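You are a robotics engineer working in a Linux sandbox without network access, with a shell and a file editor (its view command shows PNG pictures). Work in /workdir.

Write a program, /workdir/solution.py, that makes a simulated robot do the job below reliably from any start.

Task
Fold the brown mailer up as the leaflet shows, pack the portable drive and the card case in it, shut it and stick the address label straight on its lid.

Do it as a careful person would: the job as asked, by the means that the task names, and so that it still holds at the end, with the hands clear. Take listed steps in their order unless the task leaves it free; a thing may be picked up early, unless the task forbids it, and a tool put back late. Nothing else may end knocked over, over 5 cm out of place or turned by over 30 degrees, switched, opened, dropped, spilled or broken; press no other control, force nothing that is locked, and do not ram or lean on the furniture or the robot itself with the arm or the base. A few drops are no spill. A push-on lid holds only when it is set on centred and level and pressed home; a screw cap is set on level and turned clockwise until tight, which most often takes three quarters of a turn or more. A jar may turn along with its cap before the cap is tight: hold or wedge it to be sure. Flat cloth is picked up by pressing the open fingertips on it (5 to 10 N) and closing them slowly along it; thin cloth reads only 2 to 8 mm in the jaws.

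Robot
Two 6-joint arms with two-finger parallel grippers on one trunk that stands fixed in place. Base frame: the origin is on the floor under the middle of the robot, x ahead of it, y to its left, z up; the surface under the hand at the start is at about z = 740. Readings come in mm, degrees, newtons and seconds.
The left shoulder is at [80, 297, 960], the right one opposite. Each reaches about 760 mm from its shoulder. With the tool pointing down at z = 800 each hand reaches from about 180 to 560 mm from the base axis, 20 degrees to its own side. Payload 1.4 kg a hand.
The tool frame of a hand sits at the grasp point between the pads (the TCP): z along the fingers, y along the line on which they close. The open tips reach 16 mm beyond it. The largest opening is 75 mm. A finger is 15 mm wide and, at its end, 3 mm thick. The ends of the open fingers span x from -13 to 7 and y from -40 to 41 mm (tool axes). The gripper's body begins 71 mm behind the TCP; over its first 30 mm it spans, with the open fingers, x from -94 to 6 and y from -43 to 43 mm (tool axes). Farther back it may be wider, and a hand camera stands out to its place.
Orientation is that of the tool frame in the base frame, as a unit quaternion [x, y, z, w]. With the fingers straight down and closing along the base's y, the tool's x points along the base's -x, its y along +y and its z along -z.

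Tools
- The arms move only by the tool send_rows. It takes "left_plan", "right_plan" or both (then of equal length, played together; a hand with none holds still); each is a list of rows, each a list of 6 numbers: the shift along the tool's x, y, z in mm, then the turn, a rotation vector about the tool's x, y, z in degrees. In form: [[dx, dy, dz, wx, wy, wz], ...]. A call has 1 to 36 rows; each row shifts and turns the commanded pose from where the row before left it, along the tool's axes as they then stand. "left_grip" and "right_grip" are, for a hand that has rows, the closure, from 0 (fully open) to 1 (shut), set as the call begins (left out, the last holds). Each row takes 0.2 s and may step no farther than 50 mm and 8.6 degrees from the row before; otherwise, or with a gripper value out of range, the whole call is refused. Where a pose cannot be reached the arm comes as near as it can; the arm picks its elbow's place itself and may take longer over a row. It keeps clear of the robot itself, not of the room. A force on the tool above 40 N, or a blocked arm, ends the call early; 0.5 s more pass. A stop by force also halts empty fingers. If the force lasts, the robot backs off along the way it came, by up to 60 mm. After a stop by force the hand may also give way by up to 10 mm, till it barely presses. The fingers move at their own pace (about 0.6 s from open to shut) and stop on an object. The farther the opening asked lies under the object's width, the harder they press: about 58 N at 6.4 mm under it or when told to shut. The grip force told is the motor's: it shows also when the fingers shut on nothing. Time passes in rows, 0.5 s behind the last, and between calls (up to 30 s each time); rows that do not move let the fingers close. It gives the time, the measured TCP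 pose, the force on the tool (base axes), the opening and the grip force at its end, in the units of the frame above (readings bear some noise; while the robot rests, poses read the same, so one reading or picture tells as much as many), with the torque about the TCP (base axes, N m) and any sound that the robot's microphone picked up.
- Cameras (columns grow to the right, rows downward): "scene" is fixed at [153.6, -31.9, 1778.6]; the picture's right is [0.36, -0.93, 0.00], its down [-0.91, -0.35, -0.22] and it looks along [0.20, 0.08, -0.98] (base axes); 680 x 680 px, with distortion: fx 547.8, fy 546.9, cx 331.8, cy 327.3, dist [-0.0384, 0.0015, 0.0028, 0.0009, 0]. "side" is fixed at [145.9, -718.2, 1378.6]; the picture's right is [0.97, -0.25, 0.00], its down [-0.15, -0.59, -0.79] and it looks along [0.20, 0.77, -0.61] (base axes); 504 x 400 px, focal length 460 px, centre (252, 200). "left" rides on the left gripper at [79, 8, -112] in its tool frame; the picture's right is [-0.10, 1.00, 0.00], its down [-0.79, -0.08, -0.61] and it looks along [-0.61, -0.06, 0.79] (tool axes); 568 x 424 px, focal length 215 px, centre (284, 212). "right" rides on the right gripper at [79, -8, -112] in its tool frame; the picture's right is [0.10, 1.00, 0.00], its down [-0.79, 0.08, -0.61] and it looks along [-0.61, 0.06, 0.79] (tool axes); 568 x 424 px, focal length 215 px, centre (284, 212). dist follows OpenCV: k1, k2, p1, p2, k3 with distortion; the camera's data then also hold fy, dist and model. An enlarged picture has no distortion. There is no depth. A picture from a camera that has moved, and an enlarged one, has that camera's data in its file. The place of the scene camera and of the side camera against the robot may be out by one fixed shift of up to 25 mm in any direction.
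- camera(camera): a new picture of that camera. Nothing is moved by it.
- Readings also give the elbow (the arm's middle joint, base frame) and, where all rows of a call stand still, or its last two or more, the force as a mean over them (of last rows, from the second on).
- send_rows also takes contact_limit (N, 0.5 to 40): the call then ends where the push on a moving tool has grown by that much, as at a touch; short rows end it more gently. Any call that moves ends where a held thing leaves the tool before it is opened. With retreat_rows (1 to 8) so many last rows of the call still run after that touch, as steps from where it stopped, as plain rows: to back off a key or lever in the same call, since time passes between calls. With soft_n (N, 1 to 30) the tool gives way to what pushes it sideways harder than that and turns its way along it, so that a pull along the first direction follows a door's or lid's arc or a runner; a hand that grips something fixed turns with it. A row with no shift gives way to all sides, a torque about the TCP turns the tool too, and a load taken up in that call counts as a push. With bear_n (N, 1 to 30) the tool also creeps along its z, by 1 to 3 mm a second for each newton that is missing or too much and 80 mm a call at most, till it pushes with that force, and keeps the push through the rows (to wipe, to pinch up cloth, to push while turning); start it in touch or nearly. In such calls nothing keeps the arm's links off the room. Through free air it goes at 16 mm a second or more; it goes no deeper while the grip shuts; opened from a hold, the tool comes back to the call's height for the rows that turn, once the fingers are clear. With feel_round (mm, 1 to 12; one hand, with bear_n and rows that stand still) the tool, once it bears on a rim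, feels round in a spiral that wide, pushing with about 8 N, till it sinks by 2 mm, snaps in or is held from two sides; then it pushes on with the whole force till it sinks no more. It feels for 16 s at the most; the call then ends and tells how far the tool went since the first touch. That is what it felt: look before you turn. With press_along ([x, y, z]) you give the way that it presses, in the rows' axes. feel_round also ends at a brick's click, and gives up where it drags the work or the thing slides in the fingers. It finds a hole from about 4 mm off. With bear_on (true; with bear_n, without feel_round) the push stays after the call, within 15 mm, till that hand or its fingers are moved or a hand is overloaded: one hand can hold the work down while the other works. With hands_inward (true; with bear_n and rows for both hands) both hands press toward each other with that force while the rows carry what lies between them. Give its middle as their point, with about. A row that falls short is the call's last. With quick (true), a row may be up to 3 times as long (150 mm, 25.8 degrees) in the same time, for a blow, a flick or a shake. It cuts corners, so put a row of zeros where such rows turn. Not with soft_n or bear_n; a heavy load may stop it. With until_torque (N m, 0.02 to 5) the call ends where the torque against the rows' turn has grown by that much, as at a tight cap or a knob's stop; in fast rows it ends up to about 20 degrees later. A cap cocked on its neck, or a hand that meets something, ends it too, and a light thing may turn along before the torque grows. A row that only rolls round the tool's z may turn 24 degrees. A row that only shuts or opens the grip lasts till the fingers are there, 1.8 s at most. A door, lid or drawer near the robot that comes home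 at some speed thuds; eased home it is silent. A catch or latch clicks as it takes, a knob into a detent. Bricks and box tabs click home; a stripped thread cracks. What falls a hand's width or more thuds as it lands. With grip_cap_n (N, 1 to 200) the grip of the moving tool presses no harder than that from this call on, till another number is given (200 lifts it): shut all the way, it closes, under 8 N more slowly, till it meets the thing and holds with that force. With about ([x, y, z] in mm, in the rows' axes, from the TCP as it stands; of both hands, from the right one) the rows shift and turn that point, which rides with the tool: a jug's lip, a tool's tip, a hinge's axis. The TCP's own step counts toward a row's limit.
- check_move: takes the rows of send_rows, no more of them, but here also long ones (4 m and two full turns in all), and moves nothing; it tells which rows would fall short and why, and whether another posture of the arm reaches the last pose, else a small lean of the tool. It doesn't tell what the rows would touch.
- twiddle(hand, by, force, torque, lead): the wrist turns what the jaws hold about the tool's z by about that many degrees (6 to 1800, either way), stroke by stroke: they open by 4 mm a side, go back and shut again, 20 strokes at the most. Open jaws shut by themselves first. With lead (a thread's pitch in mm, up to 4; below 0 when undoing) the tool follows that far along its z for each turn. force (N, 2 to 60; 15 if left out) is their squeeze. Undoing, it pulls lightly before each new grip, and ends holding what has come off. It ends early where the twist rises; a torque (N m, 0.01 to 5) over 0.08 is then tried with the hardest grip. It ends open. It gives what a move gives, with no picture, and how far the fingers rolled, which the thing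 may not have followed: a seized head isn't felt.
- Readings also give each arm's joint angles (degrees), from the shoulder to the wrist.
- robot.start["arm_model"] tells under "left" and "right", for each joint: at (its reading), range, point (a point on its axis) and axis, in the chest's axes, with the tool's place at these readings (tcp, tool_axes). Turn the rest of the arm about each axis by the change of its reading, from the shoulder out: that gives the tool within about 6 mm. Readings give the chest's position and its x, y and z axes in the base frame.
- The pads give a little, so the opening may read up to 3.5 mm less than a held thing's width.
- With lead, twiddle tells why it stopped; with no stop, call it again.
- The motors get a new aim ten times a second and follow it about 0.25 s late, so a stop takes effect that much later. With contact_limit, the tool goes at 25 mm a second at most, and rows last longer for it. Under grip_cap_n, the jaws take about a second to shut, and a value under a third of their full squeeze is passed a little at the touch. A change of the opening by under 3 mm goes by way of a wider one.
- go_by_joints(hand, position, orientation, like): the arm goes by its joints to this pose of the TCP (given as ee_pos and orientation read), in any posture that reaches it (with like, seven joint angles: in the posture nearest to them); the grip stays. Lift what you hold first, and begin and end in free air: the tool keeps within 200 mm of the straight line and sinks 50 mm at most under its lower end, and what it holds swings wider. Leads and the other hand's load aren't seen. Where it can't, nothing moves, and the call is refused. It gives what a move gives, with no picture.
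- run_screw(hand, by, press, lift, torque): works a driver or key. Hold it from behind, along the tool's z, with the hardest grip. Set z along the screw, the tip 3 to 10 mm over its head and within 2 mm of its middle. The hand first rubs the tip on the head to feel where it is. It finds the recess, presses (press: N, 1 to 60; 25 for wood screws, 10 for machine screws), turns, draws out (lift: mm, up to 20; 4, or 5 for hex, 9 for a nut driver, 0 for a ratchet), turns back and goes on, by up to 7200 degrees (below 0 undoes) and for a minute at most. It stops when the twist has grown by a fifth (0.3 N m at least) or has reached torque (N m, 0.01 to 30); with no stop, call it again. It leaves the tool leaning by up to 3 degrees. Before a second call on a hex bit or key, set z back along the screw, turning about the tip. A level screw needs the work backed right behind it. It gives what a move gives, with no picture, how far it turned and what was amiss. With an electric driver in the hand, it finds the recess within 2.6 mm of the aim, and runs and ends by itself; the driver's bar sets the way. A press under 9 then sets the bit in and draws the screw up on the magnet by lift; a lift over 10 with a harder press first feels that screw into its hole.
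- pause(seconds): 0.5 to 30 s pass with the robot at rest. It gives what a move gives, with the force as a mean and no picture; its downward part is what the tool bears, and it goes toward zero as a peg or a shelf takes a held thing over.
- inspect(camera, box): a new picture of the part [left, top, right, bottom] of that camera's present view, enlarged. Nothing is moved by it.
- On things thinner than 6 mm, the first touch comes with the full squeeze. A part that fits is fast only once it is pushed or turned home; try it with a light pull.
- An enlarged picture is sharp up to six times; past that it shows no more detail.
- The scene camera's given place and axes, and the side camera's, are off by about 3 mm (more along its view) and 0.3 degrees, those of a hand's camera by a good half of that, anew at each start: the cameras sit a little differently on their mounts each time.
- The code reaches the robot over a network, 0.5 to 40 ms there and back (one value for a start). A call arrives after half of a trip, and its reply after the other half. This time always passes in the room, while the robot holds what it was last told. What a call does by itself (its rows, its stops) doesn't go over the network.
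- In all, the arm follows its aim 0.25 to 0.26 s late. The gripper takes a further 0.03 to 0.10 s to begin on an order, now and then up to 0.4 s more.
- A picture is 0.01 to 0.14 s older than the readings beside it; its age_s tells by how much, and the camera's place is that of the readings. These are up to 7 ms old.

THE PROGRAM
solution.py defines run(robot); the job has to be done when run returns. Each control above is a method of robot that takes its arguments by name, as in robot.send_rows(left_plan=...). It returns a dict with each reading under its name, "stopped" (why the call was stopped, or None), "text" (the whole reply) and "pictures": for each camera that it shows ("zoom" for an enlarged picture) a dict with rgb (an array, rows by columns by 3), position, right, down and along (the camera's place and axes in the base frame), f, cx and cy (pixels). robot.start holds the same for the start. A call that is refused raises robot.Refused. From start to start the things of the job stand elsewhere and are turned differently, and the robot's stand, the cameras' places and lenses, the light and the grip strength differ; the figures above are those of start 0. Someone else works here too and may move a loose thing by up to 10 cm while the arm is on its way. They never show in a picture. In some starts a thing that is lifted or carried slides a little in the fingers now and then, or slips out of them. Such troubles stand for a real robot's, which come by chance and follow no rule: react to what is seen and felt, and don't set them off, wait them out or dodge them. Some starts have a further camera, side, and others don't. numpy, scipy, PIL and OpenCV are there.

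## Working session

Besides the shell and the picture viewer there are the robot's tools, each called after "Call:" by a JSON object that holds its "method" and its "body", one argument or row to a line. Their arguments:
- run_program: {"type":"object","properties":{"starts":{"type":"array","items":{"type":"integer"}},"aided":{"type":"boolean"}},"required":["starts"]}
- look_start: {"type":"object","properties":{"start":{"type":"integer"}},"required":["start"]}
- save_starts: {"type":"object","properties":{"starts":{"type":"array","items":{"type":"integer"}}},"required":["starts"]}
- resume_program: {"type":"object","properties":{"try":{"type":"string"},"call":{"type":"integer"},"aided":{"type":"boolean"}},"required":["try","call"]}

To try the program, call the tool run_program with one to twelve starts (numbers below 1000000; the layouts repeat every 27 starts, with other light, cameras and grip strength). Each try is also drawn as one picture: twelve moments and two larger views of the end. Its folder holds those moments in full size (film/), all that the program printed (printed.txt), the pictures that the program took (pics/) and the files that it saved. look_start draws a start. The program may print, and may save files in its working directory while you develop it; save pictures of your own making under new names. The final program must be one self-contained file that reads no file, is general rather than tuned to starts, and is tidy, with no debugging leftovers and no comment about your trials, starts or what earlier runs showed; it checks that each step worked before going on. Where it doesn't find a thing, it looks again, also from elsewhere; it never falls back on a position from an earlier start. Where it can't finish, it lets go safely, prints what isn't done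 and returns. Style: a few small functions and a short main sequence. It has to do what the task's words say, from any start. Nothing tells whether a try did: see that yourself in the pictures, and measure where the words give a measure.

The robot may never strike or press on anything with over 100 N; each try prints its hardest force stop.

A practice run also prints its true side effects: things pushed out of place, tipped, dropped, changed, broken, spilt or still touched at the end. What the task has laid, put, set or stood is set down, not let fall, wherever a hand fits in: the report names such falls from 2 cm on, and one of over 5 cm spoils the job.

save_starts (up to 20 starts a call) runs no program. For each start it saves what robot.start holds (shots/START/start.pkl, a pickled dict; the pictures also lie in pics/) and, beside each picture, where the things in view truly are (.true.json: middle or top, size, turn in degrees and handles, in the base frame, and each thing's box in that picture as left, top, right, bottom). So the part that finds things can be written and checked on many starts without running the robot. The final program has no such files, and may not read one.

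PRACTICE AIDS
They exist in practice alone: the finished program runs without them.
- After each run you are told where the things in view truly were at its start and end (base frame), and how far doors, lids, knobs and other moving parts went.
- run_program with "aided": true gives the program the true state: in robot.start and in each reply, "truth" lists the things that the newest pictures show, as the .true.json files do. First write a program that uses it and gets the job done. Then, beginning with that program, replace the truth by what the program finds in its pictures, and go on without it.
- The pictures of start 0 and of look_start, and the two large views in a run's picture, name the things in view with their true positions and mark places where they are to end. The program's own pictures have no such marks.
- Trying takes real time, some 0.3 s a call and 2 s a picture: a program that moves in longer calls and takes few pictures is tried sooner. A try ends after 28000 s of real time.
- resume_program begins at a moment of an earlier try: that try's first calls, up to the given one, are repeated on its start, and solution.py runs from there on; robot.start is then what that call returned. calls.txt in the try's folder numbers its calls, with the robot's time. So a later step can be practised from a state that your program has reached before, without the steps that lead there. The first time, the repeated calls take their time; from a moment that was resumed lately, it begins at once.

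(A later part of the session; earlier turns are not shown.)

```bash
cd /workdir; cat dev/f_fold.py dev/z_dev.py build.py
```

```text
# ---------------------------------------------------------------- folding

READY = (-20, 230, 130, -60, 0, 10)
PRESS = 20.0


def go(rig, s, *places, **options):
    rig.move({s: [rig.at(s, *place) for place in places]}, **options)


def raised(T, height):
    return pose(height * Z) @ T


def hold_down(rig, s, x, y, *lean, grip=1.0, force=PRESS):
    """Pins the card to the table with the fingertips."""
    go(rig, s, (x, y, 70, *lean), (x, y, 25, *lean), grip=grip)
    rig.rests[s] = rig.touch(s, rig.at(s, x, y, 3, *lean)), TIP
    rig.move({s: [rig.bearing(s, force)]}, step=12)


def let_up(rig, s, height=80):
    T, _ = rig.rests.pop(s)
    rig.move({s: [T, raised(T, 12)]}, step=10)
    rig.move({s: [raised(T, height)]})
    rig.settle(s)


def scoop(rig, s, x, crease, edge, lean_x, push):
    """Bends a flat flap up: one pad slides along the table to its edge, pushes on it and takes it along."""
    length = edge - crease

    def pad(angle, out=0.0, up=0.0):
        place = (x, crease + length * cosd(angle) + out, length * sind(angle) + up)
        return rig.at(s, *place, 0, lean_x, 14) @ pose((0, -15 * s, 0))

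    rig.move({s: [pad(0, 6, 100), pad(0, 6, 20)]}, grip=0.6)
    level = (rig.touch(s, pad(0, 6, 2)) - pad(0, 6))[2, 3]
    counter = {-s: [rig.bearing(-s, PRESS, push / 2)]}
    rig.move({s: [rig.pushing(s, pad(0, 0, level), (0, -push, -8))], **counter}, step=8)
    rig.move({s: [rig.pushing(s, pad(0, 0, level + 4), (0, -push, 0))]}, step=1.5)
    rig.move({s: [rig.pushing(s, pad(a, 0, level), (0, -push, 2 - a / 12)) for a in (10, 20, 30, 40, 50)]}, step=3.5)
    rig.move({s: [pad(50), pad(40, 20), pad(40, 30, 50)], -s: [rig.bearing(-s, PRESS)]}, step=15)


def wing_pinch(rig, s, tipped, back, wing, swivel):
    """The pose that holds a wing at these angles; the pads swivel on it, so that the arm can follow."""
    T = about(vec(-DEPTH, 0, HALF), -Y * tipped) @ folded({"back": back, ("wing", s): wing})["wing", s]
    return rig.mailer @ T @ pose((197, 117 * s, HALF), turn(Z * swivel * s) @ turn(-X * 90 * s) @ DOWN)


def carry_wing(rig, s, *stages, step=14):
    rig.move({s: [wing_pinch(rig, s, *stage) for stage in stages]}, step=step)


def pinch_wing(rig, s):
    T = wing_pinch(rig, s, 0, 0, 38, 22) @ pose((0, -7 * s, 0))
    beside = pose(rig.mailer[:3, 1] * 50 * s) @ T
    rig.move({s: [raised(beside, 60), beside]}, grip=0.6)
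    rig.move({s: [T]}, step=10)
    rig.grip(s, 1, force=15)


def leave_wing(rig, s):
    rig.grip(s, 0.6)
    rig.move({s: [rig.aimed(s) @ pose((0, 0, -60))]}, step=20)


def dwell(rig, seconds):
    """A fold that is held sets further."""
    rig.reply = rig.robot.pause(seconds=seconds)
    rig.clicks += rig.reply["text"].count("click")


def pin_side(rig, s):
    hold_down(rig, s, 0, 185, -90, 0, 36, grip=0)


BACK_WAY = ((0, 15, 34, 15), (0, 30, 32, 8), (0, 45, 28, -2), (0, 60, 22, -15), (0, 75, 12, -27), (0, 90, 0, -37),
            (0, 105, -10, -38), (0, 120, -15, -38), (0, 135, -22, -38), (0, 150, -30, -40), (0, 160, -30, -34))


def set_back(rig, s):
    carry_wing(rig, s, (0, 65, 5, -22), (0, 85, 0, -35), *BACK_WAY[6:])
    dwell(rig, 30)
    carry_wing(rig, s, *BACK_WAY[-2:5:-1], (0, 95, 0, -38), step=20)
    leave_wing(rig, s)


def set_front(rig, s):
    """Pushes the front wall over as far as it goes and holds it there."""
    def finger(angle, force):
        lean = np.clip(angle - 100, -25, -12)
        face = max(lean + 98, angle)
        outward = vec(-sind(angle), 0, -cosd(angle))
        tip = vec(-DEPTH - 62 * cosd(angle), -75, 62 * sind(angle) + HALF) + 13 * vec(cosd(face), 0, -sind(face))
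        return rig.pushing(s, rig.at(s, *(tip + 3.5 * outward), -90, lean, 33), -force * outward - 2 * Z * (force > 4))

    go(rig, s, (-140, -75, 90, -90, -20, 33), (-135, -75, 13, -90, -25, 33), grip=1)
    way = ((25, 0), (45, 4), (60, 5), (75, 5), (90, 5), (110, 6), (130, 7), (148, 10))
    rig.move({s: [finger(*stage) for stage in way]}, step=8)
    dwell(rig, 30)
    rig.move({s: [finger(*stage) for stage in ((130, 4), (110, 2), (85, 0))]}, step=12)
    go(rig, s, (-90, -75, 55, -90, -20, 33), (-90, 0, 130, -90, -15, 20))


def turn_ear(rig, s, name, most=135):
    """Pushes an ear in beyond square and holds it there. The fingertip sinks all the while, which keeps the wall up."""
    way = 1 if name == "back ear" else -1

    def finger(angle, height):
        T = folded({**rig.angles, (name, s): angle})[name, s]
        late = np.clip((angle - 90) / 45, 0, 1)
        lean = vec(48, -42, 33) + late * vec(7, -5, -11) if way > 0 else vec(-90, -12, 46) + late * vec(0, 6, 0)
        tip = apply(T, (way * (DEPTH + height), s * (EAR + 46), -3)) * (1, s, 1)
        return rig.pushing(s, rig.at(s, *tip, *lean), T[:3, 2] * (1, s, 1) * 1.5 * (angle > 10))

    outward = pose(rig.mailer[:3, 1] * 45 * s)
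    start = min(rig.angles[name, s] - 22, 50)
    T = finger(start, 30)
    rig.move({s: [raised(outward @ T, 90), raised(outward @ T, 15), T]}, grip=1, grip_cap_n=200)
    stages = np.linspace(start, most, 8)[1:]
    rig.move({s: [finger(angle, np.interp(angle, (60, most), (30, 17))) for angle in stages]}, step=8)
    dwell(rig, 25)
    rig.move({s: [finger(110, 15), finger(85, 14), finger(60, 14), raised(outward @ finger(60, 14), 100)]}, step=15)


SWEEP = ((208, 22, -15, 50), (200, 45, -18, 50), (184, 72, -25, 45), (153, 98, -35, 38), (116, 111, -44, 30))
ROLL = ((88, 58, 28, 7), (90, 50, 20, 6), (92, 41, 10, 4), (95, 32, 0, 2))


def sweep_side(rig, s):
    """The shut fingers slide under the curled end of a side flap and swing it upright."""
    go(rig, s, (10, 245, 70, 0, -15, 50), (10, 245, 25, 0, -15, 50), grip=1, grip_cap_n=200)
    level = apply(rig.touch(s, rig.at(s, 10, 245, 4, 0, -15, 50)), TIP)[2] - TABLE
    go(rig, s, (10, 245, level + 3, 0, -15, 50), (10, 213, level + 3, 0, -15, 50), step=8)
    for i, (y, z, back, out) in enumerate(SWEEP):
        go(rig, s, (10 + 5 * i, y, z, 0, back, out), step=12)


def roll_side(rig, s):
    """One finger rolls the flap over and down into the box while the other backs the outer wall.
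    It presses near the creases, so that both of them bend."""
    def jaws(y, z, lean, force):
        return rig.pushing(s, rig.at(s, 30, y, z, 0, -46, lean), -force * Z)

    rig.move({s: [jaws(104, 96, 30, 0), jaws(84, 79, 30, 1), jaws(87, 68, 30, 4)]}, step=7, grip=1 - 54 / 75); tr(rig,s,'over')
    rig.grip(s, 1 - 28 / 75); tr(rig,s,'narrowed')
    if rig.rests[-s][1] is TIP:
        let_up(rig, -s, 110)
        go(rig, -s, READY)
    for stage in ROLL:
        rig.move({s: [jaws(*stage)]}, step=4); tr(rig,s,str(stage))
        if rig.load(s) > 20:
            raise Stuck("an inner wall jams on the ears")


def latch_side(rig, s):
    """The bar between the jaws presses the double wall down; the jaws, loose and gently shut by turns,
    guide its tabs into the floor."""
    clicks = rig.clicks
    rig.rests[s] = rig.at(s, 30, 95, 20, 0, -48, -3), BAR
    rig.grip(s, 1 - 13 / 75)
    for attempt in range(5):
        rig.move({s: [raised(rig.rests[s][0], 5)]}, step=4)
        if attempt:
            rig.grip(s, 1, force=7); tr(rig,s,'closed %.1f'%rig.opening(s))
        for force in range(12, 45, 5):
            rig.move({s: [rig.bearing(s, force)]}, step=4)
            if rig.load(s) > 25:
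                break
        dwell(rig, 3); tr(rig,s,'held %d'%force)
        rig.grip(s, 1 - 13 / 75)
        dwell(rig, 6); tr(rig,s,'eased')
        if rig.clicks > clicks:
            return rig.move({s: [rig.bearing(s, PRESS + 4)]}, step=4)
    raise Stuck("an inner wall's tabs do not click home")


def leave_wall(rig, s):
    rig.move({s: [rig.bearing(s, 0)]}, step=10)
    rig.grip(s, 0.6)
    let_up(rig, s, 110)


# ================================================================ development harness
import sys, pickle, os, glob, time, traceback
np.set_printoptions(precision=1, suppress=True, linewidth=200)
SHORT={'front wall':'front','back wall':'back','lid':'lid','tuck flap':'flap'}
for _s,_n in ((1,'left '),(-1,'right ')):
    SHORT.update({_n+'front ear':('front ear',_s),_n+'back ear':('back ear',_s),_n+'lid wing':('wing',_s),_n+'outer wall':('outer',_s),_n+'wall top':('top',_s),_n+'inner wall':('inner',_s)})
def nm(k): return k if isinstance(k,str) else ''.join(w[0] for w in k[0].split())+('L' if k[1]>0 else 'R')
class Counter:
    def __init__(s,robot,n=0): s.r=robot; s.n=n; s.start=robot.start; s.Refused=robot.Refused; s.truth={}; s.fresh={}; s.log=[]
    def __getattr__(s,name):
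        f=getattr(s.r,name)
        def call(**kw):
            r=f(**kw); s.n+=1
            for l in r.get('text','').split('\n'):
                if name not in ('camera','inspect') and not l.startswith(('time_s','left_','right_','chest','left joints allow','right joints allow','truth')) and 'mean' not in l and l.strip(): print('  TXT',s.n,l[:250])
            if 'left_wrist_force' in r and (globals().get('FLOG') or max(np.linalg.norm(r[h+'_wrist_force']) for h in ('left','right'))>33): print('  F',s.n,sys._getframe(3).f_code.co_name,*[np.round(r[h+'_wrist_force']).astype(int) for h in ('left','right')],*[np.round(r[h+'_ee_pos']).astype(int) for h in ('left','right')])
            if r.get('pictures'):
                for t in r.get('truth',[]): s.truth[t['name']]=t; s.fresh[t['name']]=t
            return r
        return call
def true_angles(d): return {SHORT[k[13:]]:t['now'] for k,t in d.items() if k[13:] in SHORT and 'now' in t}
def report(rig,tag='',share=None):
    R=rig.robot; ta=true_angles(R.fresh); m=R.fresh.get('brown mailer'); R.fresh={}
    keys=[k for k in rig.angles if (abs(rig.angles[k])>3 or abs(ta.get(k,0))>3) and (share is not None or k in ta and abs(ta[k]-rig.angles[k])>1.5)]
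    print(R.n,tag,'' if share is None else 'q%.2f'%share,'' if not m else 'box %.0f %.0f %.0f err %.0f %.0f %.0f%s'%(*rig.mean[44:47],*(rig.mean[44:46]-m['centre'][:2]),wrap(rig.mean[46]-m['yaw']-90,180),' TILT%s'%m['tilt'] if m['tilt']>0 else ''),' '.join(('%s=%.0f'%(nm(k),ta[k]) if k in ta and (share is None or abs(ta[k]-rig.angles[k])<2.5) else '%s=%.0f/%s'%(nm(k),rig.angles[k],'%.0f'%ta[k] if k in ta else '?')) for k in keys))
    return ta
def overlay(rig,v,scale=1):
    im=v.rgb[...,::-1].astype(np.float32); im=np.clip(im*110/im.mean(),0,255).astype(np.uint8); raw=im.copy()
    poses=folded(rig.angles); T=inv(v.T)@rig.mailer
    for n,p in PANELS.items():
        P=apply(T@poses[n],p[3])
        if P[:,2].min()>10: cv2.polylines(im,[(np.clip(v.pixels(P),-5000,5000)*16).astype(np.int32)],True,(0,255,0),1,cv2.LINE_AA,4)
    cs,_=cv2.findContours((v.clear<.5).astype(np.uint8),cv2.RETR_LIST,cv2.CHAIN_APPROX_SIMPLE); cv2.drawContours(im,cs,-1,(0,0,255),1)
    return raw,im
_look=Rig.look
def dev_look(rig,cameras,*a,tag='look',**kw):
    before=(rig.mean.copy(),rig.cov.copy(),dict(rig.angles))
    share=_look(rig,cameras,*a,**kw); fresh=dict(rig.robot.fresh); ta=report(rig,tag,share)
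    for v in rig.views:
        raw,im=overlay(rig,v); cv2.imwrite('o%03d_%s.jpg'%(rig.robot.n,v.camera),im); cv2.imwrite('r%03d_%s.jpg'%(rig.robot.n,v.camera),raw)
    if globals().get('CHEAT'): rig.angles.update(ta)
    return share
Rig.look=dev_look
def peek(rig,tag='',cams=('side',),radius=260):
    """picture + truth only"""
    R=rig.robot
    for c in cams:
        if c=='side': im=R.camera(camera='side')['pictures']['side']['rgb']
        elif c=='sidez':
            v=View(pickle.load(open('/workdir/shots/%d/start.pkl'%START,'rb'))['pictures']['side']); C=apply(rig.mailer,(30,0,70)); m=v.project(C); h=radius*v.f[0]/np.linalg.norm(C-v.T[:3,3])
            im=R.inspect(camera='side',box=[max(0,int(m[0]-h)),max(0,int(m[1]-h*.8)),min(504,int(m[0]+h)),min(400,int(m[1]+h*.8))])['pictures']['zoom']['rgb']
        else: im=rig.view(c,radius=radius).rgb
        im=im[...,::-1].astype(np.float32); cv2.imwrite('r%03d_%s.jpg'%(R.n,c),np.clip(im*110/im.mean(),0,255).astype(np.uint8))
    ta=report(rig,tag); rig.angles.update(ta)
def say(rig,s,tag=''):
    v=hand_values(inv(rig.mailer)@rig.where(s))*[1,s,1,s,1,s]; a=hand_values(inv(rig.mailer)@rig.aimed(s))*[1,s,1,s,1,s]
    print(rig.robot.n,tag,HAND[s][0],'at',v,'lag',a-v,'F',np.array(rig.reply[HAND[s]+'_wrist_force']),'w',rig.opening(s))
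def ck(rig,name):
    d={k:v for k,v in rig.__dict__.items() if k not in ('robot','views')}; d['n']=rig.robot.n; d['truth']=rig.robot.truth; d['scene']={k:v for k,v in rig.scene.__dict__.items() if k not in ('log','warmth','clear')}
    pickle.dump(d,open('ck_%s.pkl'%name,'wb')); print('CK',name,rig.robot.n)
def load_rig(robot):
    if not RESUME:
        rig=Rig(Counter(robot)); rig.robot.truth={t['name']:t for t in robot.start.get('truth',[])}; return rig
    d=pickle.load(open(RESUME,'rb')); rig=Rig.__new__(Rig); rig.robot=Counter(robot,d.pop('n')); rig.robot.truth=d.pop('truth'); rig.clicks=0; rig.rests={}; rig.unsure=set(); rig.__dict__.update(d); rig.rests={k:(T,TIP if (p==TIP).all() else BAR) for k,(T,p) in rig.rests.items()}; rig.scene=View.__new__(View); rig.scene.__dict__.update(d['scene']); return rig
def setup(rig):
    m=rig.robot.truth['brown mailer']; rig.mean[44:47]=m['centre'][0]+3,m['centre'][1]-3,m['yaw']+91
    rig.cov[44:47,44:47]=np.diag([8,8,2.])**2
    rig.move({s:[rig.at(s,*READY)] for s in HAND},grip=1)
    rig.look(['scene'])
    for s in HAND:
        for v in ((-20,120,120,-90,0,25),(70,70,100,0,-25,0),(-10,10,90,-45,0,0),(30,60,90,50,0,10)):
            go(rig,s,v); rig.look([s],moved=0)
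        go(rig,s,READY)
    print(rig.mean[:19],rig.mean[19:38],rig.mean[38:44],sep='\n')
def closeup(rig,s,tag,box):
    R=rig.robot; im=R.inspect(camera=HAND[s],box=box)['pictures']['zoom']['rgb'][...,::-1].astype(np.float32)
    cv2.imwrite('r%03d_%s.jpg'%(R.n,tag),np.clip(im*110/im.mean(),0,255).astype(np.uint8)); rig.angles.update(report(rig,tag))
def tr(rig,s,tag,cam=None):
    if globals().get('MOCK'): return
    v=hand_values(inv(rig.mailer)@rig.where(s))*[1,s,1,s,1,s]
    peek(rig,'%s %s F%s'%(tag,v.round().astype(int),np.array(rig.reply[HAND[s]+'_wrist_force']).round().astype(int)),[cam or s])
"""build.py exp [try ck]: development build; build.py final: the program alone"""
import sys,glob,pickle,re
core=''.join(open(f).read() for f in sorted(glob.glob('/workdir/dev/[a-h]_*.py')))
if sys.argv[1]=='final': open('/workdir/solution.py','w').write(core)
else:
    res=None; start=10
    if len(sys.argv)>3:
        d=glob.glob('/workdir/runs/%03d_*%s'%(int(sys.argv[2].split(':')[0]),(sys.argv[2].split(':')+[''])[1]))[0]; res=f'{d}/ck_{sys.argv[3]}.pkl'; start=int(re.search(r'start(\d+)',d).group(1))
        print('resume',d.split('/')[-1],pickle.load(open(res[:-4]+'.n','rb')) if False else [l for l in open(d+'/printed.txt') if l.startswith('CK '+sys.argv[3]+' ')])
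    elif len(sys.argv)>2: start=int(sys.argv[2])
    open('/workdir/solution.py','w').write(core+f'\nRESUME={res!r}\nSTART={start}\nFROM={(sys.argv[3] if res else None)!r}\n'+open('/workdir/dev/z_dev.py').read()+open(f'/workdir/dev/{sys.argv[1]}.py').read())
```

```bash
cd /workdir; for f in x1 x2 x3 x4 y1 y5 y6; do echo "--- $f"; cat dev/$f.py; done; cat dev/design.py dev/mock.py v.py p.sh t.py; ls runs | tail -5
```

```text
--- x1
def hold(rig,s,u,v,a=-60,lx=-10,ly=25):
    go(rig,s,(u,v,50,a,lx,ly),(u,v,10,a,lx,ly),grip=1); go(rig,s,(u,v,-2,a,lx,ly),step=8)
def scoop(rig,s,edge,inward,L,a,lean,finger,lift=40,push=24,deep=-3,tag=''):
    edge=vec(*edge,0); inward=vec(*inward,0)
    def P(d,h): return rig.at(s,*(edge+d*inward+h*Z),a,*lean)@pose((0,-37.5*finger*s,0))
    rig.move({s:[P(-9,90),P(-9,12)]},grip=0); rig.move({s:[P(-9,deep)]},step=6); say(rig,s,'land')
    rig.move({s:[P(push,deep+1)]},step=8); say(rig,s,'push')
    al=np.degrees(np.arcsin(min(lift/L,0.8)))
    rig.move({s:[P(push+L*(1-cosd(al)),lift)]},step=49); say(rig,s,'lift'); peek(rig,tag,[s])
    rig.move({s:[P(-20,lift),P(-20,110)]}); peek(rig,tag+' free',['scene'])
def run(robot):
    rig=load_rig(robot)
    if not FROM: setup(rig); ck(rig,'cal')
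    hold(rig,-1,0,20)
    scoop(rig,1,(0,228.3),(0,-1),130,0,(0,12),1,lift=46,tag='left')
    go(rig,-1,(0,20,50,-60,-10,25)); hold(rig,-1,50,20)
    scoop(rig,1,(195,141),(0,-1),90,0,(-25,12),1,lift=44,tag='wing')
    go(rig,1,READY); go(rig,-1,(50,20,50,-60,-10,25)); hold(rig,-1,-10,60,-90,0,30)
    scoop(rig,1,(-123.7,50),(1,0),62,-90,(-12,15),-1,lift=36,tag='front')
    go(rig,1,READY); go(rig,-1,(-10,60,60,-90,0,30),READY); hold(rig,1,0,20)
    scoop(rig,-1,(0,228.3),(0,-1),130,0,(0,12),1,lift=46,tag='right')
--- x2
def hold(rig,s,u,v,a=-60,lx=-10,ly=25,F=22):
    go(rig,s,(u,v,50,a,lx,ly),grip=1); T=rig.touch(s,rig.at(s,u,v,3,a,lx,ly)); rig.move({s:[rig.pushing(s,T,(0,0,-F))]},step=10); return T
def leave(rig,s,T): rig.move({s:[T,pose(50*Z)@T]},step=20)
def scoop(rig,s,H,edge,inward,L,a,lean,finger,push,heights,keys):
    edge=vec(*edge,0); inward=vec(*inward,0)
    def P(out,h): return rig.at(s,*(edge+(L-np.sqrt(L*L-min(max(h-2,0),L)**2)*(h<70)-L*(h>=70)-out)*inward+h*Z),a,*lean)@pose((0,-15*finger*s,0))
    rig.move({s:[P(5,90),P(5,20)]},grip=0.6); h0=(rig.touch(s,P(5,2))-P(5,0))[2,3]
    rig.move({s:[rig.pushing(s,P(0,h0),push*inward-8*Z)],-s:[rig.pushing(-s,H,-0.5*push*inward*[1,-1,1]-22*Z)]},step=8)
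    rig.move({s:[rig.pushing(s,P(0,h0+4),push*inward)]},step=1.5)
    for h in heights:
        rig.move({s:[rig.pushing(s,P(0,h0+h),push*inward+2*Z)]},step=3)
        if globals().get('MOCK'): continue
        R=rig.robot; R.camera(camera=HAND[s]); ta=true_angles(R.fresh); m=R.fresh.get('brown mailer'); R.fresh={}
        print(keys[0],'h',h,'%.1f'%(hand_values(rig.where(s)@pose((0,15*finger*s,0)))[2]-TABLE-h0),np.array(rig.reply[HAND[s]+'_wrist_force']),'%.0f'%rig.reply[HAND[-s]+'_wrist_force'][2],[ta.get(k) for k in keys],m and m['yaw'])
        if max(ta.get(k,0) for k in keys)<1: break
    rig.move({s:[P(0,h),P(12,h),P(12,h)+np.outer([0,0,1,0],[0,0,0,60])]},step=12); leave(rig,-s,H)
    rig.move({t:[rig.at(t,*READY)] for t in HAND}); rig.look(['scene',1,-1],bent=keys,guesses=({},{keys[0]:15}))
def run(robot):
    rig=load_rig(robot)
    if not FROM: setup(rig); ck(rig,'cal')
    scoop(rig,1,hold(rig,-1,20,20,-60,10,32),(-123.7,30),(1,0),62,-90,(-15,12),-1,10,(7,11,16,22,30,42),['front'])
    scoop(rig,1,hold(rig,-1,180,20,-40,-28,20),(195,141),(0,-1),54,0,(-25,14),1,10,(7,11,16,22,30,38),[('wing',1),'lid','back'])
    scoop(rig,1,hold(rig,-1,-40,-20,-60,0,25),(-88,151.5),(0,-1),56,0,(0,14),1,9,(7,11,16,22,30,40),[('front ear',1),'front'])
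--- x3
def behind(rig,s,t,r,v,ly=45,n=0):
    return rig.pushing(s,rig.at(s,DEPTH+r*cosd(t),v,r*sind(t),0,min(t/5-8,8),ly),(-n*sind(t),0,n*cosd(t)))
def run(robot):
    rig=load_rig(robot); s=1
    pin=hold_down(rig,-s,-95,30,-90,0,15,force=16)
    pinch_wing(rig,s)
    carry_wing(rig,s,(10,0,36,20),(30,0,33,10),(62,0,30,-10)); tr(rig,s,'tip','side')
    carry_wing(rig,s,(45,0,32,4),(28,0,35,16),step=20); let_up(rig,-s,pin)
    carry_wing(rig,s,(14,0,36,16),(0,3,38,16),step=20)
    rig.look([-s,'scene'],moved=8,bent=['front','back','lid',('wing',s)],guesses=({'front':25,'back':3,('wing',s):36},)); ck(rig,'tipped')
    pin=hold_down(rig,-s,0,50,-90,-18,25,force=18)
    UP=((0,15,34,15),(0,30,32,8),(0,45,28,-2),(0,60,22,-15),(0,75,12,-27),(0,90,0,-37),(0,105,-10,-38))
    carry_wing(rig,s,*UP); tr(rig,s,'up','side')
    carry_wing(rig,s,(0,85,0,-35),(0,65,5,-22),(0,50,10,-10),step=20); leave_wing(rig,s); let_up(rig,-s,pin)
    rig.look([s,-s,'scene'],bent=['back','lid',('wing',s)],guesses=({'back':45,('wing',s):10},)); ck(rig,'back1')
    pin=hold_down(rig,-s,0,185,-90,0,35,grip=0)
    rig.move({s:[behind(rig,s,22,135,190,57),behind(rig,s,22,135,68,57)]},grip=1); tr(rig,s,'under','side')
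    for w in ((50,128,68,55),(70,114,66,50),(90,98,65,45),(105,80,63,45),(120,62,62,45,3),(135,52,60,42,5),(150,52,60,40,9),(165,52,60,38,12),(175,52,60,38,12)):
        rig.move({s:[behind(rig,s,*w)]},step=8); tr(rig,s,str(w[0]),'side')
    rig.move({s:[behind(rig,s,t,r,60) for t,r in ((150,52),(120,55),(90,65),(60,75))]},step=10); rig.move({s:[behind(rig,s,60,75,200)]})
    let_up(rig,-s,pin)
    rig.look([s,-s,'scene'],bent=['back','lid',('back ear',1),('back ear',-1)],guesses=({'back':82},)); ck(rig,'back2')
    peek(rig,'end',['sidez'])
--- x4
def run(robot):
    rig=load_rig(robot); s=1
    pin=hold_down(rig,-s,-10,80,-120,-20,40,force=16)
    UP=((0,15,34,15),(0,30,32,8),(0,45,28,-2),(0,60,22,-15),(0,75,12,-27),(0,90,0,-37),(0,105,-10,-38))
    carry_wing(rig,s,*UP); tr(rig,s,'up','side')
    carry_wing(rig,s,(0,85,0,-35),(0,65,5,-22),(0,50,10,-10),step=20); let_up(rig,-s,pin); tr(rig,s,'relaxed','side'); ck(rig,'relaxed')
    pin=hold_down(rig,-s,0,195,-90,0,35,grip=0)
    carry_wing(rig,s,(0,65,5,-22),(0,85,0,-35))
    for st in ((0,105,-10,-38),(0,120,-15,-38),(0,135,-22,-38),(0,150,-30,-40),(0,160,-30,-34)):
        carry_wing(rig,s,st); tr(rig,s,str(st[1]),'side')
    ck(rig,'over')
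    carry_wing(rig,s,(0,150,-30,-40),(0,135,-22,-38),(0,120,-15,-38),(0,105,-10,-38),(0,90,0,-38),(0,78,5,-30),step=20); tr(rig,s,'back','side')
    leave_wing(rig,s); let_up(rig,-s,pin)
    rig.look([s,-s,'scene'],moved=8,bent=['back','lid',('wing',s)],guesses=({'back':72,('wing',s):0},)); ck(rig,'back2')
    peek(rig,'end',['sidez'])
--- y1
def see(rig,s,tag,**guess):
    g={{'fe':('front ear',s),'be':('back ear',s),'wing':('wing',s),'outer':('outer',s),'inner':('inner',s),'top':('top',s)}.get(k,k):v for k,v in guess.items()}
    rig.look([s,'scene'],moved=4,bent=list(g),guesses=(g,{}),tag=tag); ck(rig,tag)
def run(robot):
    rig=load_rig(robot); s=1
    pin=pin_side(rig,-s); set_back(rig,s); go(rig,s,READY); see(rig,s,'back',back=88,lid=4,wing=2)
    turn_ear(rig,s,'back ear',135); see(rig,s,'be1',be=78,back=88)
    let_up(rig,-s,pin); s=-1; go(rig,s,READY); pin=pin_side(rig,-s)
    turn_ear(rig,s,'back ear',135); see(rig,s,'be2',be=78,back=88)
    go(rig,s,READY); set_front(rig,s); see(rig,s,'front',front=87)
    turn_ear(rig,s,'front ear',135); see(rig,s,'fe2',fe=78,front=87)
    let_up(rig,-s,pin); s=1; go(rig,s,READY); pin=pin_side(rig,-s)
    turn_ear(rig,s,'front ear',135); see(rig,s,'fe1',fe=78,front=87)
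    let_up(rig,-s,pin); peek(rig,'end',['sidez']); ck(rig,'ears')
--- y5
def side(rig,s):
    for ear in ('back ear','front ear'):
        if rig.angles[ear,s]<78: turn_ear(rig,s,ear); tr(rig,s,ear)
    go(rig,s,READY); rig.look([s,'scene'])
    for k in range(3):
        scoop(rig,s,0,165,228.3,-20,13); tr(rig,s,'scooped')
        if globals().get('MOCK') or rig.angles['top',s]+rig.angles['inner',s]>12: break
    else: raise Stuck('no scoop')
    sweep_side(rig,s); ck(rig,'swept%d'%s); roll_side(rig,s); latch_side(rig,s); tr(rig,s,'end'); ck(rig,'latched%d'%s)
def run(robot):
    rig=load_rig(robot); s=1; peek(rig,'start',['scene'])
    go(rig,s,READY); go(rig,-s,(-30,150,130,0,-25,25))
    hold_down(rig,-s,-5,48,0,-30,5)
    side(rig,s); side(rig,-s)
    leave_wall(rig,-s); leave_wall(rig,s)
    for k in HAND: go(rig,k,READY)
    rig.look([1,-1,'scene'],moved=6,bent=['front','back'],guesses=({(n,k):90 for n in ('outer','top','inner','front ear','back ear') for k in HAND},)); ck(rig,'sides')
    peek(rig,'end',['sidez'])
--- y6
exec(open('/workdir/dev/y5.py').read().split('def run')[0])
def run(robot):
    global FLOG
    rig=load_rig(robot); s=1; FLOG=True
    go(rig,-s,READY); rig.look([-s,'scene'])
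    for k in range(3):
        try: scoop(rig,-s,0,165,228.3,-20,13)
        except Stuck as e:
            tr(rig,-s,'stuck'); rig.move({-s:[raised(rig.where(-s),60)],s:[rig.bearing(s,PRESS)]},step=15); rig.settle(-s)
        tr(rig,-s,'scooped')
        if rig.angles['top',-s]+rig.angles['inner',-s]>12: break
    FLOG=False
    sweep_side(rig,-s); ck(rig,'swept'); roll_side(rig,-s); latch_side(rig,-s)
    leave_wall(rig,-s); leave_wall(rig,s)
    for k in HAND: go(rig,k,READY)
    rig.look([1,-1,'scene'],moved=6,bent=['front','back'],guesses=({(n,k):90 for n in ('outer','top','inner','front ear','back ear') for k in HAND},)); ck(rig,'sides')
    peek(rig,'end',['sidez'])
import glob
for f in sorted(glob.glob('/workdir/dev/[a-h]_*.py'))+['/workdir/dev/util.py']: exec(open(f).read())
from scipy.spatial import ConvexHull
def surface(part,sp):
    H=ConvexHull(part+np.random.default_rng(0).normal(0,1e-3,part.shape)); out=[]
    for a,b,c in part[H.simplices]:
        n=int(max(np.linalg.norm(a-b),np.linalg.norm(a-c),np.linalg.norm(b-c))/sp)+1
        out+=[a+(b-a)*i/n+(c-a)*j/n for i in range(n+1) for j in range(n+1-i)]
    out=np.array(out); _,k=np.unique((out/sp).round(),axis=0,return_index=True); return out[k]
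_c={}
def hand_cloud(s,w):
    if (s,w) not in _c:
        T=hand(400,0,800); P=[apply(inv(T),p) for p in arm_parts(s,T,w)[:8]]
        _c[s,w]=np.vstack([surface(p,sp) for p,sp in zip(P,(4,9,4,9,12,16,10,9))])
    return _c[s,w]
_L=[(i,surface(p,14)) for i,p in LINKS[1:]]
def link_cloud(s,T):
    F=joint_frames(s,T); return np.vstack([apply(F[i],c) for i,c in _L])
FIELD={}
for n,p in PANELS.items():
    m=np.ones((900,900),np.uint8); cv2.fillPoly(m,[(p[3][:,:2]+400).round().astype(np.int32)],0); FIELD[n]=cv2.distanceTransform(m,cv2.DIST_L2,5)
def panel_dist(P,angles,names=None):
    poses=folded(angles); out={}
    for n in names or PANELS:
        q=apply(inv(poses[n]),P); i=np.clip(q[...,:2]+400.5,0,899).astype(int)
        out[n]=np.hypot(FIELD[n][i[...,1],i[...,0]],q[...,2]-HALF)-HALF
    return out
def clearance(s,T,B,angles,w=0,tip=20):
    """clearances of the hand (tool pose T, world) apart from its last `tip` mm"""
    C=hand_cloud(s,w); C=C[C[:,2]<16-tip]; P=apply(T,C); Q=apply(inv(B),P)
    d={k:v.min() for k,v in panel_dist(Q,angles).items()}; d['table']=Q[:,2].min()
    L=apply(inv(B),link_cloud(s,T)); k,v=min(((k,v.min()) for k,v in panel_dist(L,angles).items()),key=lambda kv:kv[1]); d['arm:'+nm(k)]=v
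    d['slab']=np.linalg.norm(np.maximum(P-[150,400,897],0),axis=1).min()
    return d
def render(B,angles,hands,eye,look,f=700,size=(480,400),extra=()):
    z=unit(vec(*look)-eye); x=unit(np.cross(z,Z)); R=np.stack([x,np.cross(z,x),z],1); Ci=inv(B@pose(eye,R))
    W,H=size; im=np.full((H,W,3),235,np.uint8); zb=np.full((H,W),1e9); tris=[]
    poses=folded(angles)
    for n,p in PANELS.items(): tris.append((apply(B@poses[n],p[3]),(60,130,190)))
    parts=[(p,(90,90,90) if s>0 else (130,90,70)) for s,T,w in hands for p in arm_parts(s,T,w)]+[(p,(60,60,200)) for p in extra]
    for p,col in parts:
        for t in p[ConvexHull(p+np.random.default_rng(0).normal(0,1e-3,p.shape)).simplices]: tris.append((t,col))
    yy,xx=np.mgrid[:H,:W]; ray=np.stack([(xx-W/2)/f,(yy-H/2)/f,xx*0+1],-1)
    for t,col in tris:
        q=apply(Ci,t)
        if q[:,2].min()<30: continue
        n=unit(np.cross(q,np.roll(q,-1,0)).sum(0)); px=(q[:,:2]/q[:,2:]*f+[W/2,H/2]).astype(np.int32)
        m=np.zeros((H,W),np.uint8); cv2.fillPoly(m,[px],1)
        if len(t)>3: cv2.polylines(m,[px],True,2)
        k=m>0; d=(n@q[0])/(ray[k]@n+1e-9); d=np.clip(d,q[:,2].min(),q[:,2].max()); ok=d<zb[k]; idx=tuple(a[ok] for a in np.nonzero(k))
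        zb[idx]=d[ok]; im[idx]=np.clip(np.array(col)*(0.6+0.7*abs(n@unit(vec(.3,.6,.7))))*np.where(m[idx]==2,0.4,1)[:,None],0,255)
    return im
def search(s,B,way,w=0,tip=20,alist=range(-150,91,15),leanmax=60,want=12,prefer=None,other=None,ignore=()):
    """way: list of (tip xyz, angles); Viterbi over orientations"""
    O=np.array([(a,lx,ly) for a in alist for lx in range(-60,61,10) for ly in range(-60,61,10) if np.hypot(lx,ly)<=leanmax],float)
    R=np.array([hand(0,0,0,s*a,lx,s*ly) for a,lx,ly in O]); C=hand_cloud(s,w); C=C[C[:,2]<16-tip][::3]; costs=[]
    for k,(p,ang) in enumerate(way):
        T=R.copy(); T[:,:3,3]+=vec(*p)*[1,s,1]; room=joint_room(s,B@T); ok=room>3
        Q=C@T[ok,:3,:3].transpose(0,2,1)+T[ok,None,:3,3]
        d=np.min([v.min(1) for n,v in panel_dist(Q,ang).items() if n not in ignore]+[Q[...,2].min(1)],0)
        Lq=np.array([apply(inv(B),link_cloud(s,t)[::7]) for t in B@T[ok]]); d=np.minimum(d,np.min([v.min(1) for v in panel_dist(Lq,ang).values()],0)-6)
        P=apply(B,Q); d=np.minimum(d,np.linalg.norm(np.maximum(P-[150,400,897],0),axis=2).min(1)-10)
        if other is not None:
            from scipy.spatial import cKDTree
            d=np.minimum(d,cKDTree(other).query(P[:,::3],distance_upper_bound=40)[0].min(1)-10)
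        c=np.full(len(O),1e4); c[ok]=np.maximum(want-d,0)**2*2+np.maximum(15-room[ok],0)**2*.5+np.hypot(O[ok,1],O[ok,2])*.05+(d<0)*200
        if prefer: c+=prefer(k,O)
        costs.append(c)
    D=((O[:,None]-O[None])**2).sum(2)*0.01; tot=costs[0]; back=[]
    for c in costs[1:]: M=tot[None]+D; back.append(M.argmin(1)); tot=c+M.min(1)
    i=[tot.argmin()]
    for b in back[::-1]: i.append(b[i[-1]])
    res=[np.r_[p,O[j]] for (p,_),j in zip(way,i[::-1])]
    show(s,B,res,[a for _,a in way],w,tip); return res
def mh(s,v): return hand(*(np.array(v,float)*[1,s,1,s,1,s]))
def nm(k): return k if isinstance(k,str) else ''.join(w[0] for w in k[0].split())+('L' if k[1]>0 else 'R')
def show(s,B,vals,angs,w=0,tip=20):
    for v,ang in zip(vals,angs):
        T=B@mh(s,v); d=clearance(s,T,B,ang,w,tip); k=sorted(d,key=d.get)[:3]
        print(np.round(v).astype(int),'room %.0f'%joint_room(s,[T])[0],joints_for(s,T[None])[0].round().astype(int),' '.join('%s %.0f'%(nm(n),d[n]) for n in k))
from scipy.spatial import cKDTree
def body(s,T,w=0): return np.vstack([apply(T,hand_cloud(s,w)[::2]),link_cloud(s,T)[::2]])
def best_pins(s,B,work,angs,places,heads=(-120,-90,-60,-30,0,30,60),lxs=(-30,-15,0,15),lys=(0,15,30,45),w=0,n=8,ww=0):
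    """pins for hand s against the other hand's poses (world)"""
    tree=cKDTree(np.vstack([body(-s,T,ww) for T in work])); out=[]
    for p,a,lx,ly in product(places,heads,lxs,lys):
        T=B@mh(s,(*p,a,lx,ly)); r=room(s,[T])[0]
        if r<8: continue
        c=min((min(clearance(s,T,B,ang,w,tip=35).items(),key=lambda kv:kv[1])[::-1] for ang in angs),key=lambda c:c[0])
        if c[0]<8: continue
        d=tree.query(body(s,T,w),distance_upper_bound=80)[0].min()
        out.append((round(min(d,c[0]*1.5,80)),round(min(d,80)),round(c[0]),nm(c[1]),round(r),p,a,lx,ly))
    for o in sorted(out,reverse=True)[:n]: print(o)
"""kinematic dry run of solution.py: catches python errors, joint limits and near misses"""
import sys,pickle,numpy as np,os,copy
src=open('/workdir/solution.py').read(); G={}; os.makedirs('/tmp/mock',exist_ok=True); os.chdir('/tmp/mock'); exec(compile(src,'solution.py','exec'),G); globals().update({k:v for k,v in G.items() if not k.startswith('__')})
exec(open('/workdir/dev/util.py').read())
class Mock:
    class Refused(Exception): pass
    def __init__(m):
        m.start=pickle.load(open(f'/workdir/shots/{START}/start.pkl','rb')); m.start['truth']=list(shot_truth(START)[1].values())
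        m.r=dict(pickle.load(open(RESUME,'rb'))['reply'] if RESUME else m.start); m.r['text']=''; m.r.pop('pictures',None); m.t=0
        m.T={s:pose(m.r[h+'_ee_pos'],Rotation.from_quat(m.r[h+'_orientation']).as_matrix()) for s,h in HAND.items()}; m.n=0
    def out(m):
        for s,h in HAND.items(): m.r[h+'_ee_pos']=m.T[s][:3,3].tolist(); m.r[h+'_orientation']=Rotation.from_matrix(m.T[s][:3,:3]).as_quat().tolist()
        return dict(m.r)
    def send_rows(m,**k):
        from scipy.spatial import cKDTree
        n=max(len(v) for a,v in k.items() if a.endswith('plan')); assert n<=36; m.t+=n*.2+.5; m.n+=1; worst={}
        for i in range(n):
            for s,h in HAND.items():
                if h+'_grip' in k: m.r[h+'_grip_width']=75*(1-k[h+'_grip'])
                if h+'_plan' in k:
                    r=np.array(k[h+'_plan'][i]); assert np.linalg.norm(r[:3])<=50 and np.linalg.norm(r[3:])<=8.6,r
                    m.T[s]=m.T[s]@pose(r[:3],turn(r[3:]))
            C={s:cloud(s,m.T[s],m.r[HAND[s]+'_grip_width']) for s in HAND}
            d={'hands':cKDTree(C[1]).query(C[-1],distance_upper_bound=60)[0].min()}
            for s in HAND:
                P=C[s][:NH[s]]; d['slab'+HAND[s][0]]=np.linalg.norm(np.maximum(np.c_[P[:,0]-150,abs(P[:,1])-400,P[:,2]-897],0),axis=1).min(); d['room'+HAND[s][0]]=joint_room(s,[m.T[s]])[0]*2
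                far=np.linalg.norm(P-m.T[s][:3,3],axis=1)>60; d['table'+HAND[s][0]]=P[far,2].min()-740
            for a,v in d.items(): worst[a]=min(worst.get(a,1e9),v)
        bad={a:round(v) for a,v in worst.items() if v<14}
        if bad: print('  NEAR',[(f.name,f.lineno) for f in traceback.extract_stack() if f.filename=='solution.py' and f.name not in ('call','play','move','go')][-2:],bad)
        return m.out()
    def camera(m,camera): m.n+=1; return {'pictures':{camera:m.start['pictures'].get(camera,m.start['pictures']['scene'])},'text':''}
    def inspect(m,camera,box): m.n+=1; return {'pictures':{'zoom':m.start['pictures']['scene']},'text':''}
    def pause(m,seconds): m.t+=seconds; return dict(m.out(),text='click')
d=open('/workdir/dev/design.py').read(); exec(d[d.index('from scipy.spatial import ConvexHull'):d.index('FIELD={}')]); NH={}
def cloud(s,T,w):
    P=apply(T,hand_cloud(s,int(round(w/15))*15)[::4]); NH[s]=len(P); F=joint_frames(s,T)
    return np.vstack([P,link_cloud(s,T)[::3]])
def fake_look(rig,cameras,*a,guesses=({},),**k): rig.angles.update(guesses[0]); rig.views=[]; return 1.0
G['Rig'].touch=lambda rig,s,T,*a,**k:(rig.move({s:[T]}),T)[1]; G['Rig'].look=fake_look; G['peek']=lambda *a,**k:None; G['say']=lambda *a,**k:None; G['MOCK']=True
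m=Mock(); G['run'](m); print('mock ok: %.0f s, %d calls'%(m.t,m.n))
"""v.py run pattern cols scale: montage of a run's saved pictures"""
import sys,glob,cv2,numpy as np
d=sorted(glob.glob('/workdir/runs/%03d_*%s'%(int(sys.argv[1].split(':')[0]),(sys.argv[1].split(':')+[''])[1])))[0]
fs=sum([sorted(glob.glob(d+'/'+p+'.jpg')) for p in sys.argv[2].split(',')],[]); cols=int(sys.argv[3]); W=int(sys.argv[4]); ims=[]
for f in fs:
    i=cv2.imread(f); i=cv2.resize(i,None,fx=W/i.shape[1],fy=W/i.shape[1],interpolation=cv2.INTER_AREA); cv2.putText(i,f.split('/')[-1][:-4],(3,14),0,0.45,(0,255,255),1); ims.append(i)
rows=[ims[k:k+cols] for k in range(0,len(ims),cols)]
M=np.vstack([np.hstack([np.pad(i,((0,max(j.shape[0] for j in r)-i.shape[0]),(0,0),(0,0))) for i in r]+[np.zeros((max(j.shape[0] for j in r),W*(cols-len(r)),3),np.uint8)]) for r in rows])
cv2.imwrite('/workdir/m.png',M)
#!/bin/bash
# p.sh RUN[:start] from to
r=${1%%:*}; s=""; [[ $1 == *:* ]] && s=${1##*:}
cat runs/$(printf %03d $r)_start*$s/printed.txt | grep -v "^CK" | sed -n "${2:-1},${3:-200}p" | cut -c1-${4:-190}
exec(open('dev/design.py').read())
base={'front':84.4,'back':84.4,'lid':7,**{(n,k):90 for k in (1,-1) for n in ('front ear','back ear','outer','top','inner')}}
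def rep(s,B,poses,angs,w,tip,pin=None,tag=''):
    out=[]
    for T,ang in zip(poses,angs):
        d=clearance(s,T,B,ang,w,tip); k=min(d,key=d.get); h='' if pin is None else ' h%d'%min(99,cKDTree(body(-s,pin,0)).query(body(s,T,w))[0].min())
        out.append('r%.0f %s%.0f%s'%(joint_room(s,[T])[0],nm(k),d[k],h))
    print(tag,' | '.join(out))
if __name__=='__main__':
 for s,x0,y0 in ((1,410,-60),(1,400,40),(-1,410,-60),(-1,400,40)):
  B=on_table(x0,y0,0); pin=B@mh(-s,(-10,35,21,0,-32,12))
  d=clearance(-s,pin,B,base,0,35); print(s,x0,y0,'pin',min(d,key=d.get),round(min(d.values())))
  for sw in (-10,-25):
    Q=(0,30,60,90,110); angs=[{**base,'flap':q} for q in Q]
    rep(s,B,[B@folded(a)['flap']@pose((274,70*s,HALF),turn(Z*sw*s)@turn(-X*90*s)@DOWN) for a in angs],[{**a,'flap':180} for a in angs],3,40,pin,'flap%d'%sw)
  for lean in (60,72):
    Q=(-10,45,90,125,140); angs=[{**base,'flap':47,('wing',s):q} for q in Q]; P=[]
    for a in angs:
        p=apply(folded(a)['wing',s],(172,s*(WING+40),-2))*(1,s,1); P.append(B@mh(s,(p[0]+30,p[1],p[2],-90,0,lean)))
    rep(s,B,P,angs,60,12,pin,'wing%d'%lean)
063_start10
064_start10
065_start10
066_start10
067_start10
```

View /workdir/start0/pics/000_scene.png

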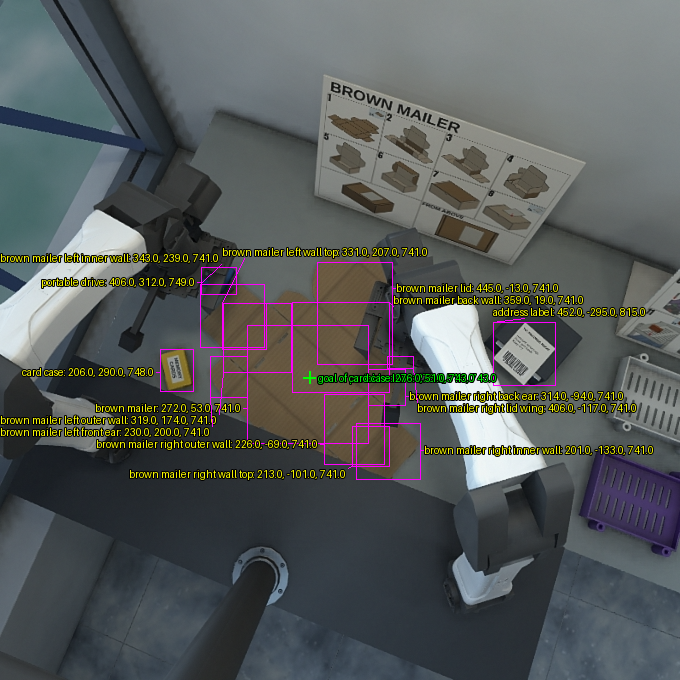

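```bash
cd /workdir; ls runs/067_start10 | head -50; ls runs/067_start10/film | head; ls pics | head -30; ls runs/001*/ runs/001*/pics runs/002*/ runs/002*/pics | head -60
```

```text
calls.txt
ck_sides.pkl
ck_swept.pkl
film
film.png
o233_-1.jpg
o233_scene.jpg
o312_-1.jpg
o312_1.jpg
o312_scene.jpg
pics
printed.txt
r233_-1.jpg
r233_scene.jpg
r245_-1.jpg
r262_-1.jpg
r264_-1.jpg
r266_-1.jpg
r268_-1.jpg
r270_-1.jpg
r272_-1.jpg
r279_-1.jpg
r282_-1.jpg
r286_-1.jpg
r295_-1.jpg
r298_-1.jpg
r312_-1.jpg
r312_1.jpg
r312_scene.jpg
r313_sidez.jpg
solution.py
00_350s.png
01_369s.png
02_389s.png
03_389s.png
04_410s.png
05_433s.png
06_456s.png
07_480s.png
08_506s.png
09_506s.pngls: cannot access 'runs/001*/': No such file or directory
ls: cannot access 'runs/001*/pics': No such file or directory
ls: cannot access 'runs/002*/': No such file or directory
ls: cannot access 'runs/002*/pics': No such file or directory
```

```bash
cd /workdir; ls runs | head; ls runs/003*/ runs/003*/pics runs/004*/pics | head -60; ls pics start0 start0/pics; python3 v.py 67 'r312*,r313*' 2 600
```

```text
003_start0
004_start2
005_start10
006_start10
007_start10
008_start10
009_start10
010_start10
011_start10
012_start10
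runs/003_start0/:
calls.txt
film.png
printed.txt
solution.py
pics:

start0:
pics

start0/pics:
000_left.json
000_left.png
000_right.json
000_right.png
000_scene.json
000_scene.png
000_side.json
000_side.pngls: cannot access 'runs/003*/pics': No such file or directory
ls: cannot access 'runs/004*/pics': No such file or directory
```

View /workdir/m.png

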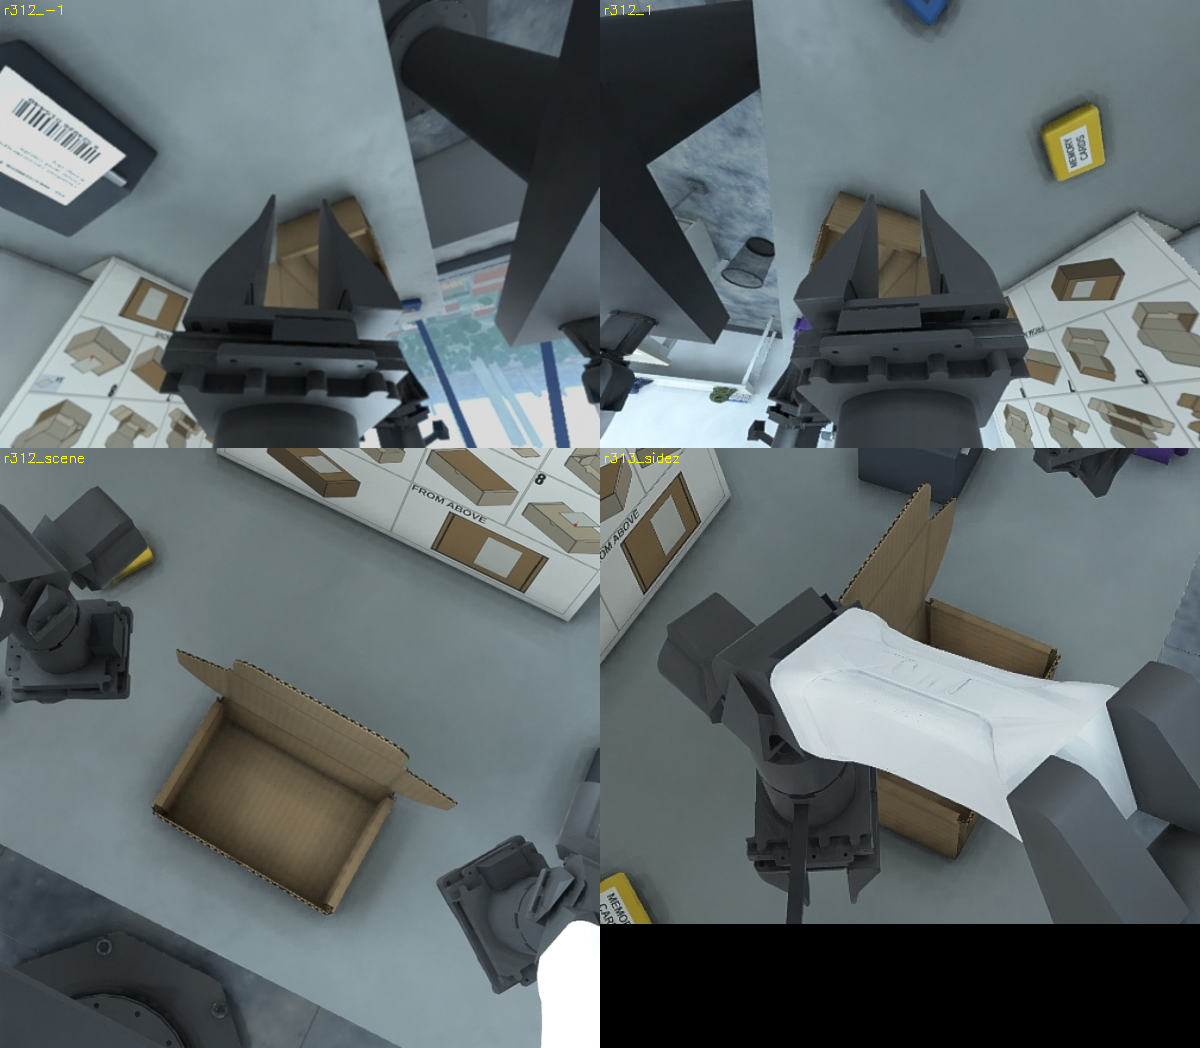

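```bash
cd /workdir; ls runs/004* runs/005* runs/006* | head -80; cat runs/003*/solution.py | head -40
```

```text
runs/004_start2:
calls.txt
film.png
printed.txt
solution.py

runs/005_start10:
calls.txt
film.png
printed.txt
solution.py

runs/006_start10:
calls.txt
film.png
g10.pkl
g4.pkl
g7.pkl
printed.txt
solution.py
import numpy as np, cv2, pickle
def run(robot):
    r=robot.go_by_joints(hand='right',position=[250,-480,1000],orientation=[0,1,0,0]); print(r['text'])
    r=robot.go_by_joints(hand='left',position=[250,520,1000],orientation=[0,1,0,0]); print(r['text'])
    for cam,b in [('scene',[310,70,450,210]),('scene',[430,110,590,270]),('scene',[320,150,460,290]),('scene',[190,230,450,490]),('scene',[480,285,595,400]),('side',[320,250,440,360]),('side',[360,30,504,290])]:
        r=robot.inspect(camera=cam,box=b); print(r['text'], r['pictures']['zoom']['rgb'].shape, r['pictures']['zoom']['f'])
    r=robot.camera(camera='scene')
```

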